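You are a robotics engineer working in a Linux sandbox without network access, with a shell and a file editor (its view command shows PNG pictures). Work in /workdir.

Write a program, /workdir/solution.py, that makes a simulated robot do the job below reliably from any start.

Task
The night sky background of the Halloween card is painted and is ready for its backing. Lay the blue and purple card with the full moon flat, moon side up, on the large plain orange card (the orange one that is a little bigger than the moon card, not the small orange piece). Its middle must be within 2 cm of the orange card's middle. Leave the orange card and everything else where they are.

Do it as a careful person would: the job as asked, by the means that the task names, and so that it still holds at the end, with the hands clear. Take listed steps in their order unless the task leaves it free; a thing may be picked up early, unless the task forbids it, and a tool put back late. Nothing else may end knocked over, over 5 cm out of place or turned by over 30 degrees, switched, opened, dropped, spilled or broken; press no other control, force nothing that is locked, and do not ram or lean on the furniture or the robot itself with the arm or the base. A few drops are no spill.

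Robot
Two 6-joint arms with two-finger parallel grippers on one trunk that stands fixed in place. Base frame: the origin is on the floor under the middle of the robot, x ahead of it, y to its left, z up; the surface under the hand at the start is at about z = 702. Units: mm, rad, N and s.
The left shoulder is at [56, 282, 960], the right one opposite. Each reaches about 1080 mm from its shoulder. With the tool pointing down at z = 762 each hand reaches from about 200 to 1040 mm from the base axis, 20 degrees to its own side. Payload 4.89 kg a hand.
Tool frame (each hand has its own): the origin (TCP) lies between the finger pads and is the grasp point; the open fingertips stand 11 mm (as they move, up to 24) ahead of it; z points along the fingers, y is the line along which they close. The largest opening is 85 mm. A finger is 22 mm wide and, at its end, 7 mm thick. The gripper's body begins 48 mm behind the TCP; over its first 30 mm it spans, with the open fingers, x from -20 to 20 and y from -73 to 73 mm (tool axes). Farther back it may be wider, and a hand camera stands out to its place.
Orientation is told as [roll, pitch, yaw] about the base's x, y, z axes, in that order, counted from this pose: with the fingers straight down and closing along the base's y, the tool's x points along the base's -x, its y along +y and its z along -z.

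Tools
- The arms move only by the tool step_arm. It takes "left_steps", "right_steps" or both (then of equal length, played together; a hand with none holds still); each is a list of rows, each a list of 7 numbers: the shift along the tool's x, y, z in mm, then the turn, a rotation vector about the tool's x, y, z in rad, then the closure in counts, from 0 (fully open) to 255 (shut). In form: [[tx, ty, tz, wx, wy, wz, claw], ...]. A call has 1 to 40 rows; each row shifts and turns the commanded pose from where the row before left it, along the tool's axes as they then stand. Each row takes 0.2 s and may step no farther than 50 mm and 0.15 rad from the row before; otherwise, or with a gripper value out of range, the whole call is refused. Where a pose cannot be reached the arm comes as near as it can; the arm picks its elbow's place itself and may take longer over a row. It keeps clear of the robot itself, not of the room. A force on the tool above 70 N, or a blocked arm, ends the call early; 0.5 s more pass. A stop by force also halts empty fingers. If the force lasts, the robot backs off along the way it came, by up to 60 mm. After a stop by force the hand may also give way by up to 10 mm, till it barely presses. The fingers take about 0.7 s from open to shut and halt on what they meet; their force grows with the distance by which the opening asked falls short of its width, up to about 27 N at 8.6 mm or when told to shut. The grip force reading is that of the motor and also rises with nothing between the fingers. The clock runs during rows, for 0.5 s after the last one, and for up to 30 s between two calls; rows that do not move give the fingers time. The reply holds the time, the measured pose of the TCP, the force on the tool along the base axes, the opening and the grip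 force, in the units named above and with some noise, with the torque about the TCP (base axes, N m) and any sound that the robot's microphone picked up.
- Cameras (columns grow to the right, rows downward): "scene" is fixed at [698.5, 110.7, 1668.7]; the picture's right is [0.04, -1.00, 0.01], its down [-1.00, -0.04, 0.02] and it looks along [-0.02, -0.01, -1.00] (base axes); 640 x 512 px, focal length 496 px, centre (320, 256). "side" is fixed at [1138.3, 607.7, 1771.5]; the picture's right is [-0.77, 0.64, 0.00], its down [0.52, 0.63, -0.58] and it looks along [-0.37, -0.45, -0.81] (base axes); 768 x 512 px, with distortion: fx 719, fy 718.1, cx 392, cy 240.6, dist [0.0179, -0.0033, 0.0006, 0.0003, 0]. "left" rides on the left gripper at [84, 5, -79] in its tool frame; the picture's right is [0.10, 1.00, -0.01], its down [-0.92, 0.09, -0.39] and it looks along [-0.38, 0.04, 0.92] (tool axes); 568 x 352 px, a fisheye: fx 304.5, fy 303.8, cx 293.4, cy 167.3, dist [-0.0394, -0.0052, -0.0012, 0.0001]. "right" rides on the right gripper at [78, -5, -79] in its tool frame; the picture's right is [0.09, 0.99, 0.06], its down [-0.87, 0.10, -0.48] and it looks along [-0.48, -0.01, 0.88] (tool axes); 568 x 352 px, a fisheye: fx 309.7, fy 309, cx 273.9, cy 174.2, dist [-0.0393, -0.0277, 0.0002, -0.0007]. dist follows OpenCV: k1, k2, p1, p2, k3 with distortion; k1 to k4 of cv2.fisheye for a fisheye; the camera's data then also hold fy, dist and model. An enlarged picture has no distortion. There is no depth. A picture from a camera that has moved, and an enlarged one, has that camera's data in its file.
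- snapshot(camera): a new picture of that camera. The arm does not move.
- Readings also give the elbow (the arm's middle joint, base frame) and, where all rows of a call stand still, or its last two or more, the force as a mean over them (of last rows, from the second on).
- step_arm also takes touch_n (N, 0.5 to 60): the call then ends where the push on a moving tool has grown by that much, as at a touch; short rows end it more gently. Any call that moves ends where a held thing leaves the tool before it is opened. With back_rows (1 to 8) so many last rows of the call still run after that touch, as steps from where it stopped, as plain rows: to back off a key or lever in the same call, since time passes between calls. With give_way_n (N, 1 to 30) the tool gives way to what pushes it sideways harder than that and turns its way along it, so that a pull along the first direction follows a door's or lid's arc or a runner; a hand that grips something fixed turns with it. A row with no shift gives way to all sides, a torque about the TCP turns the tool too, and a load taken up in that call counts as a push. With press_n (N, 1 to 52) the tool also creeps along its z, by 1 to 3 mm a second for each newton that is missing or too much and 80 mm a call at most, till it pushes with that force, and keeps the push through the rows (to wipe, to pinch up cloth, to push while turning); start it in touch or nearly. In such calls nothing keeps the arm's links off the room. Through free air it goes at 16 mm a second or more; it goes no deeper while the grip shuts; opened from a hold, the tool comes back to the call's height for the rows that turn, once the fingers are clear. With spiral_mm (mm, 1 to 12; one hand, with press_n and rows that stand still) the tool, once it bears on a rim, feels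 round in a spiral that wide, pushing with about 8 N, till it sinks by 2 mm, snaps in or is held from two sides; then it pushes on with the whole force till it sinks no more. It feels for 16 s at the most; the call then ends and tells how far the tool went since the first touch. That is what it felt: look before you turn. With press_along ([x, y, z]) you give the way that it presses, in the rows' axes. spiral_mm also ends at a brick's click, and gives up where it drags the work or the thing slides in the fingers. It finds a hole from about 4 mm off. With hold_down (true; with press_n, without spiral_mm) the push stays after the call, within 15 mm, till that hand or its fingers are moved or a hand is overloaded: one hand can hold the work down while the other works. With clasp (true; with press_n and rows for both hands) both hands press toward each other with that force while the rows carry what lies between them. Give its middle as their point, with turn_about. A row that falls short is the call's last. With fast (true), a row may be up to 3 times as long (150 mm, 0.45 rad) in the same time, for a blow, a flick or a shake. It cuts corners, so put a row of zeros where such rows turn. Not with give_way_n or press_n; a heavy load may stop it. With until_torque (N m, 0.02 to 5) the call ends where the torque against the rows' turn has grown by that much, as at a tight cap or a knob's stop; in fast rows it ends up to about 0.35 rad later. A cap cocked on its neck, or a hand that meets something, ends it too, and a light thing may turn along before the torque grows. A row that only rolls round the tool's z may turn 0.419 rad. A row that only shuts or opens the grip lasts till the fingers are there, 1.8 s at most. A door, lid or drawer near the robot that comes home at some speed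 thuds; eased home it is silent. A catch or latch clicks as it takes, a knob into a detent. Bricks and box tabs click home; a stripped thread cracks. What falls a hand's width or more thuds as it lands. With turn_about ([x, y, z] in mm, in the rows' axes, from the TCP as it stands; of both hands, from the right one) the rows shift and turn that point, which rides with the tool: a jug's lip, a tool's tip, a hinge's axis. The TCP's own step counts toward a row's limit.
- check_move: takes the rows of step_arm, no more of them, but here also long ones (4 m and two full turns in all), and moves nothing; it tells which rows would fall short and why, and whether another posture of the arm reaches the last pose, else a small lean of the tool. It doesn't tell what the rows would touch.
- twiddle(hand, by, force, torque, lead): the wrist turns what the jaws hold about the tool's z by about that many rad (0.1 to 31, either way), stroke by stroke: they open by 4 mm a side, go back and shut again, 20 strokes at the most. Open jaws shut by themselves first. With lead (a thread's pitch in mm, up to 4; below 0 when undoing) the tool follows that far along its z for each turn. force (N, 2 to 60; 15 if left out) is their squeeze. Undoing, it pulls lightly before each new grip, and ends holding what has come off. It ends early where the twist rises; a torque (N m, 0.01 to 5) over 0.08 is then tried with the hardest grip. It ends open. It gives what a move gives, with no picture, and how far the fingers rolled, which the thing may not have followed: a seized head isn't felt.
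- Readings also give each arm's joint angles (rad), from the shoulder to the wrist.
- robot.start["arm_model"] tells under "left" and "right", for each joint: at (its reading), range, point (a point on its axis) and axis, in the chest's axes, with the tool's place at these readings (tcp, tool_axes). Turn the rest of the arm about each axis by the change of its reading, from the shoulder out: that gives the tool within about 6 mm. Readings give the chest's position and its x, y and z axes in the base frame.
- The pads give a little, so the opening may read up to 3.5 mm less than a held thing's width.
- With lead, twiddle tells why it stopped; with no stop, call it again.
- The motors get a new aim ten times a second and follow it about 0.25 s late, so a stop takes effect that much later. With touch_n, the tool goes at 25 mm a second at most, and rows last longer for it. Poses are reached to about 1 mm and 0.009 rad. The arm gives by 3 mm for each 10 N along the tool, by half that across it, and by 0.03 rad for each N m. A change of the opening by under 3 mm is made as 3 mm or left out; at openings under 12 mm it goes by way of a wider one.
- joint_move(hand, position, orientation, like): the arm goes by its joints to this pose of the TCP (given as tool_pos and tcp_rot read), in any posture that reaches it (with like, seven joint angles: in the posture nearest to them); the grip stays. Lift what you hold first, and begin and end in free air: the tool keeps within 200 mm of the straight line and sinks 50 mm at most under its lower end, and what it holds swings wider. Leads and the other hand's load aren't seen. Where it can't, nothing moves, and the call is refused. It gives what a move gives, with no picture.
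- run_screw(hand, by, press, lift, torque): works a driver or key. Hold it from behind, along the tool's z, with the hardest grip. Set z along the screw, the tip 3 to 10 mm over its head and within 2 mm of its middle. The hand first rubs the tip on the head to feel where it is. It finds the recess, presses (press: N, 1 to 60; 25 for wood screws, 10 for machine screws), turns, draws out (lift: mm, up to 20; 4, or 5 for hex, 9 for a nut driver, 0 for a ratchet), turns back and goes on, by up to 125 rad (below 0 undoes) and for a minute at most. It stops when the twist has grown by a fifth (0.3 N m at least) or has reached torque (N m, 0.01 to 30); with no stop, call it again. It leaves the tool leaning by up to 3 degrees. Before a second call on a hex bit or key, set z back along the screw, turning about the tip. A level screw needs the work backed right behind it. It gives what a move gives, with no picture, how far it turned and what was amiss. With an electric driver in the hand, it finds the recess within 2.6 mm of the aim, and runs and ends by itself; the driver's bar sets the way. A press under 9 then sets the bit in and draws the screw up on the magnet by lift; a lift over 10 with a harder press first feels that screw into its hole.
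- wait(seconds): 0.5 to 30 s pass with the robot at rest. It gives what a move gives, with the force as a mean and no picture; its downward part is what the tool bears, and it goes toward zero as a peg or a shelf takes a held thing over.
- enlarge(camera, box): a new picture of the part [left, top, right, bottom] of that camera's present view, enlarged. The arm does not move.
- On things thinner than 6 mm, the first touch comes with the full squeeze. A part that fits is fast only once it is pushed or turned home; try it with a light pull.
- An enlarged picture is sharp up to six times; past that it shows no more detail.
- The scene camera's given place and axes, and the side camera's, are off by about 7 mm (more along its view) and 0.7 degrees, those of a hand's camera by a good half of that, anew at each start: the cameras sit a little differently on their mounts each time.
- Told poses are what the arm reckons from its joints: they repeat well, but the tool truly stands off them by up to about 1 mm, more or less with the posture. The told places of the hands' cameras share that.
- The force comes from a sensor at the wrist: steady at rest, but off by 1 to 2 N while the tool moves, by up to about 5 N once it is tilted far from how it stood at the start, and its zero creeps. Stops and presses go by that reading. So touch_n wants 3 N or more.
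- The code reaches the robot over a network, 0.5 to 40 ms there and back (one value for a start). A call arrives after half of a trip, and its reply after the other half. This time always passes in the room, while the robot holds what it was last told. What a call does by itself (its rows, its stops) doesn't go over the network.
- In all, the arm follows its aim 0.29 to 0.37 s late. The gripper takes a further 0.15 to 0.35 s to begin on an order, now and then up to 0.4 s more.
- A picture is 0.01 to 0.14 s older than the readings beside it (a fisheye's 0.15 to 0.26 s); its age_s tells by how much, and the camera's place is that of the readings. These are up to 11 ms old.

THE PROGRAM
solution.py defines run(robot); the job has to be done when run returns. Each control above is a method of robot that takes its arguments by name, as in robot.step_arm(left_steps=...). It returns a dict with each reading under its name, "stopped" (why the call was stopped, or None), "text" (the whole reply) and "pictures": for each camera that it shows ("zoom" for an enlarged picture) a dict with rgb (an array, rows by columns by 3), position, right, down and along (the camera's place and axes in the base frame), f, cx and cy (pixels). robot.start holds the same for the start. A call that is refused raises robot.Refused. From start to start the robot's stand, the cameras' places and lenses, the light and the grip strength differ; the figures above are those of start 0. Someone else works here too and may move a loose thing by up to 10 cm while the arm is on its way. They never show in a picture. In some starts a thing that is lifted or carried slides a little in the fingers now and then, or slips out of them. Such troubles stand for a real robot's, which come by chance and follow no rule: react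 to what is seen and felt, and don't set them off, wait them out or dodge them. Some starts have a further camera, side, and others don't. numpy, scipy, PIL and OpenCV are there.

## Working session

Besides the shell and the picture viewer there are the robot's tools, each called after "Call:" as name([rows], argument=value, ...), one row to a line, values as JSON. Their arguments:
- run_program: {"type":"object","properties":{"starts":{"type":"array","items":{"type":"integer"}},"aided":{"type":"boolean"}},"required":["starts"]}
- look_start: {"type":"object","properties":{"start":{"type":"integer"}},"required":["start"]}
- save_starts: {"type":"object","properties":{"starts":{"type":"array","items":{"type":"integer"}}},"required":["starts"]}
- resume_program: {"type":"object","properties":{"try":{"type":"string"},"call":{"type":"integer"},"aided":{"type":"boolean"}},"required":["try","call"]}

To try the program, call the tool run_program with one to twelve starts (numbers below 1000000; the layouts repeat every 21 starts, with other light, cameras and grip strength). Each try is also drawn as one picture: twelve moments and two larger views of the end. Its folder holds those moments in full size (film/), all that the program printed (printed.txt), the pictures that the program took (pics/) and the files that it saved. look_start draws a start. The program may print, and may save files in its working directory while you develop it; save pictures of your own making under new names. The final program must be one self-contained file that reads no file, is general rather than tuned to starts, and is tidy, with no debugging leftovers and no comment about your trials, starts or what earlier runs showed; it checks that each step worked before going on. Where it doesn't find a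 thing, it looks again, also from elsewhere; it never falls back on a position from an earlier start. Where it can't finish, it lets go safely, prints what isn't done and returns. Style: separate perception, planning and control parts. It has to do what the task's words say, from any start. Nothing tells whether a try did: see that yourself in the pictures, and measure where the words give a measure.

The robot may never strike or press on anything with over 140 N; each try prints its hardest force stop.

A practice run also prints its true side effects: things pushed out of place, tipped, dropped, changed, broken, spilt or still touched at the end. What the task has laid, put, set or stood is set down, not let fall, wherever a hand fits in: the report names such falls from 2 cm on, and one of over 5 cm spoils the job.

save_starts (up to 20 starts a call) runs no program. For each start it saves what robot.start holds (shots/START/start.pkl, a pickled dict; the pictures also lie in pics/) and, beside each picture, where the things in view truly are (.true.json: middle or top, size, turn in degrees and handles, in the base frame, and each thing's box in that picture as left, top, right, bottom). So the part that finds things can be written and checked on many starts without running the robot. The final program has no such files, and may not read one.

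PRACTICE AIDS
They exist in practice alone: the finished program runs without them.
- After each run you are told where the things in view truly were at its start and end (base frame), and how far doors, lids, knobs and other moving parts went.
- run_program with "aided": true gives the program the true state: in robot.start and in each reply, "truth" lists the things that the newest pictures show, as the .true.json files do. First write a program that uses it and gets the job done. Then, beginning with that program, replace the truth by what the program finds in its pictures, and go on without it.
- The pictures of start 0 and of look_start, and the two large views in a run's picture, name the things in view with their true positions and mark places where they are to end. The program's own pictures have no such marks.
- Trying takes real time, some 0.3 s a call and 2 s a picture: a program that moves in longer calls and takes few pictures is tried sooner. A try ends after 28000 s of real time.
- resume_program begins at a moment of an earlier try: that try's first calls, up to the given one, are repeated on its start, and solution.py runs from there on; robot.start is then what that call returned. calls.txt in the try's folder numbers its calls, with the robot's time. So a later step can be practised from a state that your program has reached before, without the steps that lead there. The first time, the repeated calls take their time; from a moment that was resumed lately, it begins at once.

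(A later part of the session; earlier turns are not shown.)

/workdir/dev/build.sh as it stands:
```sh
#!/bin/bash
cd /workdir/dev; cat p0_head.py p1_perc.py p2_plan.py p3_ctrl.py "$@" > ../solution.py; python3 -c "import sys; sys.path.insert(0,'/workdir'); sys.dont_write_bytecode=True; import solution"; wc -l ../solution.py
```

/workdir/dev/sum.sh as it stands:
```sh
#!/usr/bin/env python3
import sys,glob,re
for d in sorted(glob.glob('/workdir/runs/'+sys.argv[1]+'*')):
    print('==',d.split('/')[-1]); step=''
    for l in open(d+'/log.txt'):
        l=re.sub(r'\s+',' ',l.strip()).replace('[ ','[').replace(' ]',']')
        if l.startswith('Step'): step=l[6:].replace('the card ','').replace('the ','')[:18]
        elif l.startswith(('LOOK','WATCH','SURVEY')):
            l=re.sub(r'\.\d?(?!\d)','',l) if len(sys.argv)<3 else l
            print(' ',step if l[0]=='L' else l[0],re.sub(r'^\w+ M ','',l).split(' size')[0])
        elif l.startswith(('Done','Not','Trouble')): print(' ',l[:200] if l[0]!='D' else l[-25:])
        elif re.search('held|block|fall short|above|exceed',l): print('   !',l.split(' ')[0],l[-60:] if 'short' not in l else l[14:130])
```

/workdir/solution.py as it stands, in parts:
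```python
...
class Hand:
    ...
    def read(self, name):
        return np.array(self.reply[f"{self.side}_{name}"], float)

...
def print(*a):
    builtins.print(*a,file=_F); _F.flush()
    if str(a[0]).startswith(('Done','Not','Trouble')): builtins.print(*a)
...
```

Call:
run_program(starts=[2,12,14], aided=true)

```text
start 2: the program ran to its end; ended at 246 s after 128 calls; force stops 0; side effects: none; picture: runs/024_start2/film.png
truly, at the start (base frame, mm): night sky card middle [898.0, 81.0, 846.0], turned -27.0 degrees; orange backing card middle [527.0, -199.0, 840.0], turned -97.0 degrees; purple ink pad lid middle [839.0, -309.0, 860.0], turned -64.0 degrees; white card blank middle [780.0, 381.0, 840.0], turned -78.0 degrees; black cardstock strip middle [749.0, -477.0, 840.0], its own corners [[734.0, -418.0, 840.0], [740.0, -538.0, 840.0], [765.0, -536.0, 840.0], [753.0, -416.0, 840.0]], 100% lying open; purple ink pad middle [839.0, -309.0, 853.0], turned -64.0 degrees; black cardstock sheet middle [787.0, -475.0, 840.0], its own corners [[753.0, -416.0, 840.0], [765.0, -536.0, 840.0], [817.0, -534.0, 840.0], [811.0, -413.0, 840.0]], 100% lying open; black card blank middle [869.0, 375.0, 840.0], turned -85.0 degrees; white pencil middle [897.0, -280.0, 850.0], turned 136.0 degrees; paper ghost middle [909.0, -190.0, 846.0], turned -90.0 degrees; glue tape runner middle [875.0, -501.0, 849.0], turned 110.0 degrees; crossbones die middle [934.0, -243.0, 847.0], turned -90.0 degrees; bat die middle [952.0, -212.0, 847.0], turned -90.0 degrees; paper pumpkin middle [933.0, -141.0, 846.0], turned -90.0 degrees; orange card blank middle [953.0, 375.0, 840.0], turned -89.0 degrees
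truly, at the end (base frame, mm): night sky card middle [521.0, -199.0, 840.0], turned -97.0 degrees; orange backing card middle [527.0, -199.0, 840.0], turned -97.0 degrees; black cardstock strip middle [749.0, -477.0, 840.0], its own corners [[734.0, -418.0, 840.0], [740.0, -538.0, 840.0], [765.0, -536.0, 840.0], [753.0, -416.0, 840.0]], 100% lying open; black cardstock sheet middle [787.0, -475.0, 840.0], its own corners [[753.0, -416.0, 840.0], [765.0, -536.0, 840.0], [817.0, -534.0, 840.0], [811.0, -413.0, 840.0]], 100% lying open; yellow card strip middle [772.0, -734.0, 840.0], turned -87.0 degrees; purple ink pad lid middle [839.0, -309.0, 860.0], turned -64.0 degrees; purple ink pad middle [839.0, -309.0, 853.0], turned -64.0 degrees; punch ram middle [852.0, -670.0, 876.0], slid to -0.0 (shut 0.0, open 9.0); circle punch lever middle [870.0, -680.0, 900.0], turned to -0.0 degrees (shut 0.0, open 7.0); silver card strip middle [772.0, -797.0, 840.0], turned -94.0 degrees; glue tape runner middle [875.0, -501.0, 849.0], turned 110.0 degrees; white pencil middle [897.0, -280.0, 850.0], turned 136.0 degrees; circle punch middle [871.0, -681.0, 874.0], turned -121.0 degrees; paper ghost middle [909.0, -190.0, 846.0], turned -90.0 degrees
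truly, parts that move: punch ram slides from 0 (shut) to 9 (open) mm: -0 at the start, -0 to -0 on the way, -0 at the end; circle punch lever turns from 0 (shut) to 7 (open) degrees: -0 at the start, -0 to -0 on the way, -0 at the end
Done: the moon card lies on the orange card, 6 mm from its middle.

start 12: the program ran to its end; ended at 234 s after 123 calls; force stops 0; side effects: none; picture: runs/024_start12/film.png
truly, at the start (base frame, mm): night sky card middle [924.0, 145.0, 768.0], turned -46.0 degrees; orange backing card middle [637.0, -123.0, 762.0], turned -93.0 degrees; white card blank middle [798.0, 385.0, 762.0], turned -75.0 degrees; black cardstock strip middle [842.0, -344.0, 762.0], its own corners [[824.0, -295.0, 762.0], [840.0, -396.0, 762.0], [861.0, -393.0, 762.0], [840.0, -292.0, 762.0]], 100% lying open; black card blank middle [865.0, 397.0, 762.0], turned -109.0 degrees; black cardstock sheet middle [875.0, -339.0, 762.0], its own corners [[840.0, -292.0, 762.0], [861.0, -393.0, 762.0], [905.0, -386.0, 762.0], [889.0, -284.0, 762.0]], 100% lying open; circle punch lever middle [895.0, -436.0, 816.0], turned to -0.0 degrees (shut 0.0, open 7.0); punch ram middle [878.0, -439.0, 795.0], slid to -0.0 (shut 0.0, open 9.0); purple ink pad lid middle [904.0, -193.0, 782.0], turned -58.0 degrees; purple ink pad middle [904.0, -193.0, 775.0], turned -58.0 degrees; orange card blank middle [937.0, 398.0, 762.0], turned -75.0 degrees; circle punch middle [896.0, -436.0, 793.0], turned -79.0 degrees; clear cutting plate middle [914.0, 546.0, 801.0], turned -84.0 degrees; white pencil middle [951.0, -163.0, 771.0], turned 141.0 degrees; die cutting machine crank middle [800.0, 647.0, 884.0], turned to -0.0 degrees (shut 0.0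, open 360.0); glue tape runner middle [989.0, -340.0, 770.0], turned 66.0 degrees
truly, at the end (base frame, mm): night sky card middle [632.0, -124.0, 762.0], turned -93.0 degrees; orange backing card middle [637.0, -123.0, 762.0], turned -93.0 degrees; punch ram middle [878.0, -439.0, 795.0], slid to -0.0 (shut 0.0, open 9.0); circle punch lever middle [895.0, -436.0, 816.0], turned to -0.0 degrees (shut 0.0, open 7.0); purple ink pad lid middle [905.0, -193.0, 782.0], turned -58.0 degrees; purple ink pad middle [905.0, -193.0, 775.0], turned -58.0 degrees; yellow card strip middle [883.0, -561.0, 762.0], turned -81.0 degrees; black cardstock strip middle [842.0, -344.0, 762.0], its own corners [[824.0, -295.0, 762.0], [840.0, -396.0, 762.0], [861.0, -393.0, 762.0], [840.0, -292.0, 762.0]], 100% lying open; circle punch middle [896.0, -436.0, 793.0], turned -79.0 degrees; silver card strip middle [889.0, -614.0, 762.0], turned -88.0 degrees; black cardstock sheet middle [875.0, -339.0, 762.0], its own corners [[840.0, -292.0, 762.0], [861.0, -393.0, 762.0], [905.0, -386.0, 762.0], [889.0, -284.0, 762.0]], 100% lying open; white pencil middle [953.0, -163.0, 771.0], turned 142.0 degrees; paper ghost middle [955.0, -85.0, 768.0], turned -84.0 degrees; paper pumpkin middle [971.0, -42.0, 768.0], turned -84.0 degrees; crossbones die middle [981.0, -128.0, 768.0], turned -84.0 degrees; fine paint brush middle [978.0, -14.0, 771.0], turned 38.0 degrees
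truly, parts that move: circle punch lever turns from 0 (shut) to 7 (open) degrees: -0 at the start, -0 to -0 on the way, -0 at the end; punch ram slides from 0 (shut) to 9 (open) mm: -0 at the start, -0 to -0 on the way, -0 at the end; die cutting machine crank turns from 0 (shut) to 360 (open) degrees: -0 at the start, -0 to -0 on the way, -0 at the end
Done: the moon card lies on the orange card, 5 mm from its middle.

start 14: the program ran to its end; ended at 208 s after 111 calls; force stops 0; side effects: none; picture: runs/024_start14/film.png
truly, at the start (base frame, mm): night sky card middle [921.0, 205.0, 765.0], turned -59.0 degrees; orange backing card middle [586.0, -73.0, 759.0], turned -83.0 degrees; black cardstock strip middle [804.0, -334.0, 759.0], its own corners [[787.0, -277.0, 759.0], [799.0, -392.0, 759.0], [823.0, -390.0, 759.0], [805.0, -275.0, 759.0]], 100% lying open; black cardstock sheet middle [841.0, -330.0, 759.0], its own corners [[805.0, -275.0, 759.0], [823.0, -390.0, 759.0], [873.0, -384.0, 759.0], [860.0, -270.0, 759.0]], 100% lying open; purple ink pad lid middle [882.0, -168.0, 778.0], turned -61.0 degrees; purple ink pad middle [882.0, -168.0, 771.0], turned -61.0 degrees; glue tape runner middle [917.0, -342.0, 767.0], turned 122.0 degrees; punch ram middle [827.0, -553.0, 792.0], slid to -0.0 (shut 0.0, open 9.0); circle punch lever middle [846.0, -558.0, 814.0], turned to -0.0 degrees (shut 0.0, open 7.0); white pencil middle [937.0, -137.0, 769.0], turned 139.0 degrees; circle punch middle [847.0, -558.0, 791.0], turned -103.0 degrees; yellow card strip middle [839.0, -579.0, 759.0], turned -84.0 degrees; crossbones die middle [970.0, -100.0, 765.0], turned -87.0 degrees; paper ghost middle [943.0, -51.0, 765.0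], turned -87.0 degrees
truly, at the end (base frame, mm): night sky card middle [582.0, -68.0, 760.0], turned -83.0 degrees; orange backing card middle [586.0, -73.0, 759.0], turned -83.0 degrees; punch ram middle [827.0, -553.0, 792.0], slid to -0.0 (shut 0.0, open 9.0); circle punch lever middle [846.0, -558.0, 814.0], turned to -0.0 degrees (shut 0.0, open 7.0); black cardstock strip middle [804.0, -334.0, 759.0], its own corners [[787.0, -277.0, 759.0], [799.0, -392.0, 759.0], [823.0, -390.0, 759.0], [805.0, -275.0, 759.0]], 100% lying open; purple ink pad lid middle [882.0, -168.0, 778.0], turned -61.0 degrees; yellow card strip middle [839.0, -579.0, 759.0], turned -84.0 degrees; black cardstock sheet middle [841.0, -330.0, 759.0], its own corners [[805.0, -275.0, 759.0], [823.0, -390.0, 759.0], [873.0, -384.0, 759.0], [860.0, -270.0, 759.0]], 100% lying open; purple ink pad middle [882.0, -168.0, 771.0], turned -61.0 degrees; circle punch middle [847.0, -558.0, 791.0], turned -103.0 degrees; silver card strip middle [842.0, -639.0, 759.0], turned -91.0 degrees; white pencil middle [937.0, -137.0, 769.0], turned 139.0 degrees; glue tape runner middle [917.0, -342.0, 767.0], turned 122.0 degrees; paper ghost middle [944.0, -50.0, 765.0], turned -87.0 degrees; paper pumpkin middle [964.0, -3.0, 765.0], turned -87.0 degrees; crossbones die middle [971.0, -100.0, 765.0], turned -87.0 degrees
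truly, parts that move: punch ram slides from 0 (shut) to 9 (open) mm: -0 at the start, -0 to -0 on the way, -0 at the end; circle punch lever turns from 0 (shut) to 7 (open) degrees: -0 at the start, -0 to -0 on the way, -0 at the end
Done: the moon card lies on the orange card, 6 mm from its middle.
```

```bash
cd /workdir/dev; for s in 2 12 14; do ./sum.sh 024_start$s | awk '/^==/{print} /^  W/{f=1} f' | grep -v "fall short" | sed 's/ mat .* gap [0-9]*//' | cut -c1-120; done
```

```text
== 024_start2
  W [483 133] y-7 err[-0 0] -0 O [-0 -0] 0
  W [486 -157] y-5 err[-1 -12] 0 O [-0 -0] 0
  W [486 -157] y-5 err[-1 -12] 0 O [-0 -0] 0
  W [489 -159] y-3 err[-2 -12] 0 O [-0 -0] 0
  lay on orange card [492 -147] y-3 err[-0 -0] 0 O [-0 -0] 0 dev [3 12] 0
  W [492 -146] y-3 err[-0 0] 0 O [-0 -0] 0
  W [491 -194] y-6 err[1 0] 0 O [-0 -0] 0
  lay on orange card [491 -195] y-7 err[-0 -0] -0 O [-0 -0] 0 dev [-1 -0] -0
  push in from table [521 -199] y-7 err[0 -0] -0 O [-0 -0] 0 dev [-5 -0] -0
  rd, 6 mm from its middle.
== 024_start12
  W [556 165] y-2 err[-1 1] 0 O [-0 -1] 0
  W [587 -64] y5 err[-0 -7] 0 O [-0 -1] 0
  W [587 -71] y5 err[0 -14] 1 O [-0 -1] 0
  W [587 -65] y5 err[-0 -8] -0 O [-0 -1] 0
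  lay on orange card [590 -57] y5 err[0 -0] -0 O [-0 -1] 0 dev [3 7] 0
  W [590 -56] y5 err[0 0] -0 O [-0 -1] 0
  W [595 -120] y-2 err[0 0] 0 O [-0 -1] 0
  lay on orange card [595 -123] y-3 err[0 -1] -0 O [-0 -1] 0 dev [-0 -0] -0
  push in from table [632 -124] y-3 err[0 -0] -0 O [-0 -1] 0 dev [-4 -0] -0
  rd, 5 mm from its middle.
== 024_start14
  W [526 182] y6 err[0 -1] -0 O [-0 0] -0
  W [541 -69] y6 err[-2 -5] -0 O [-0 0] -0
  W [541 -70] y6 err[-2 -6] -0 O [-0 0] -0
  lay on orange card [543 -64] y6 err[-0 -0] -0 O [-0 0] -0 dev [2 6] 0
  square up [544 -72] y6 err[0 0] -0 O [-0 0] -0 dev [-0 0] 0
  push in from table [581 -68] y6 err[-0 -0] -0 O [-0 0] -0 dev [-4 4] 0
  rd, 6 mm from its middle.
```

```bash
cd /workdir/dev; ./build.sh; cd ..; grep -n -i "debug\|truth\|inject\|open(\|trial\|start [0-9]" solution.py; awk 'length>120{print FILENAME": "FNR": "length}' solution.py; python3 - <<'E'
import ast,collections,re
src=open('/workdir/solution.py').read(); t=ast.parse(src)
names=[n.name for n in ast.walk(t) if isinstance(n,(ast.FunctionDef,ast.ClassDef))]+[x.id for n in t.body if isinstance(n,ast.Assign) for x in n.targets]+[a.asname or a.name for n in t.body if isinstance(n,(ast.Import,ast.ImportFrom)) for a in n.names]
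print('unused:',[n for n in names if len(re.findall(r'\b'+n+r'\b',src))<2])
for f in ast.walk(t):
    if isinstance(f,ast.FunctionDef):
        st={n.id for n in ast.walk(f) if isinstance(n,ast.Name) and isinstance(n.ctx,ast.Store)}|{a.arg for a in f.args.args}
        ld={n.id for n in ast.walk(f) if isinstance(n,ast.Name) and isinstance(n.ctx,ast.Load)}
        if st-ld-{'_','self'}: print(f.name,st-ld-{'_','self'})
print(repr(src[-60:]))
E
sed -n '/- planning/,/^class Scene/p' solution.py; cd dev; python3 sim.py 3 0 | tail -3
```

```text
1358 ../solution.py
unused: []
' card has not been laid on the middle of the orange card.")\n'
# ---------------------------------------------------------------- planning

TOOL_DOWN = np.diag([-1.0, 1.0, -1.0])
FINGER_HALF = np.array([11.0, 7.0])     # half a finger's width, and its thickness
WIDE_OPEN = 85.0
SPREAD = 56.0               # two fingertips this far apart steer the card
DRAG_LEAN = rad(24)         # stands the fingertips on an edge, with the camera still clear
FAR_LEANS = rad([35, 42, 50])   # reach farther, with the camera turned aside
PUSH_LEAN = rad(4)          # keeps their leading edge down; with more, they climb onto the card

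FREE_HEIGHT = 230.0
MAT_HEIGHT = 6.0
DRAG_FORCE = 5.0
PUSH_FORCE = 12.0           # with less, the fingertips may ride over the card's edge
EXIT_SLANT = rad(35)        # a card that leaves the mat aslant has a long side free to push on
FINGER_ROOM = 31.0          # what pushing fingertips need between the card and the mat
SWING_DRIFT = 16.0          # how far a card may slide along the fingertips for each rad that they turn it
RUN_UP = 5.0                # a push begins this far from the card
LEDGE = 9.0                 # what pushing fingertips need between the card and the table's edge
OVERHANG = 31.0
BITE = 21.0                 # how far the pinching fingers reach over the card
EDGE_GAP = 5.0              # the least they keep from the table's edge
PINCH_HEIGHT = 1.8          # of the TCP over the table, as the card is taken and let go
PINCH_SLANTS = rad([40, 70])    # of the level hand against the table's edge, least and most
FLUSH = 4.0                 # a card that sticks out by less over the orange one is left as it is


@dataclass
class Scene:
Counter({'ok': 1496, 'table stroke out of reach straighten the card': 3, 'the moon card is out of reach': 1})
Counter({"push the card over the table's edge": 1496, 'straighten the card': 1496, 'drag the card off the mat': 1492, "drag the card to the mat's edge": 1462, 'drag the card nearer shut': 435, 'drag the card off the mat shut': 7, 'turn the card away from the mat': 1})
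[(3, 16), (4, 1059), (5, 408), (6, 13)]
```

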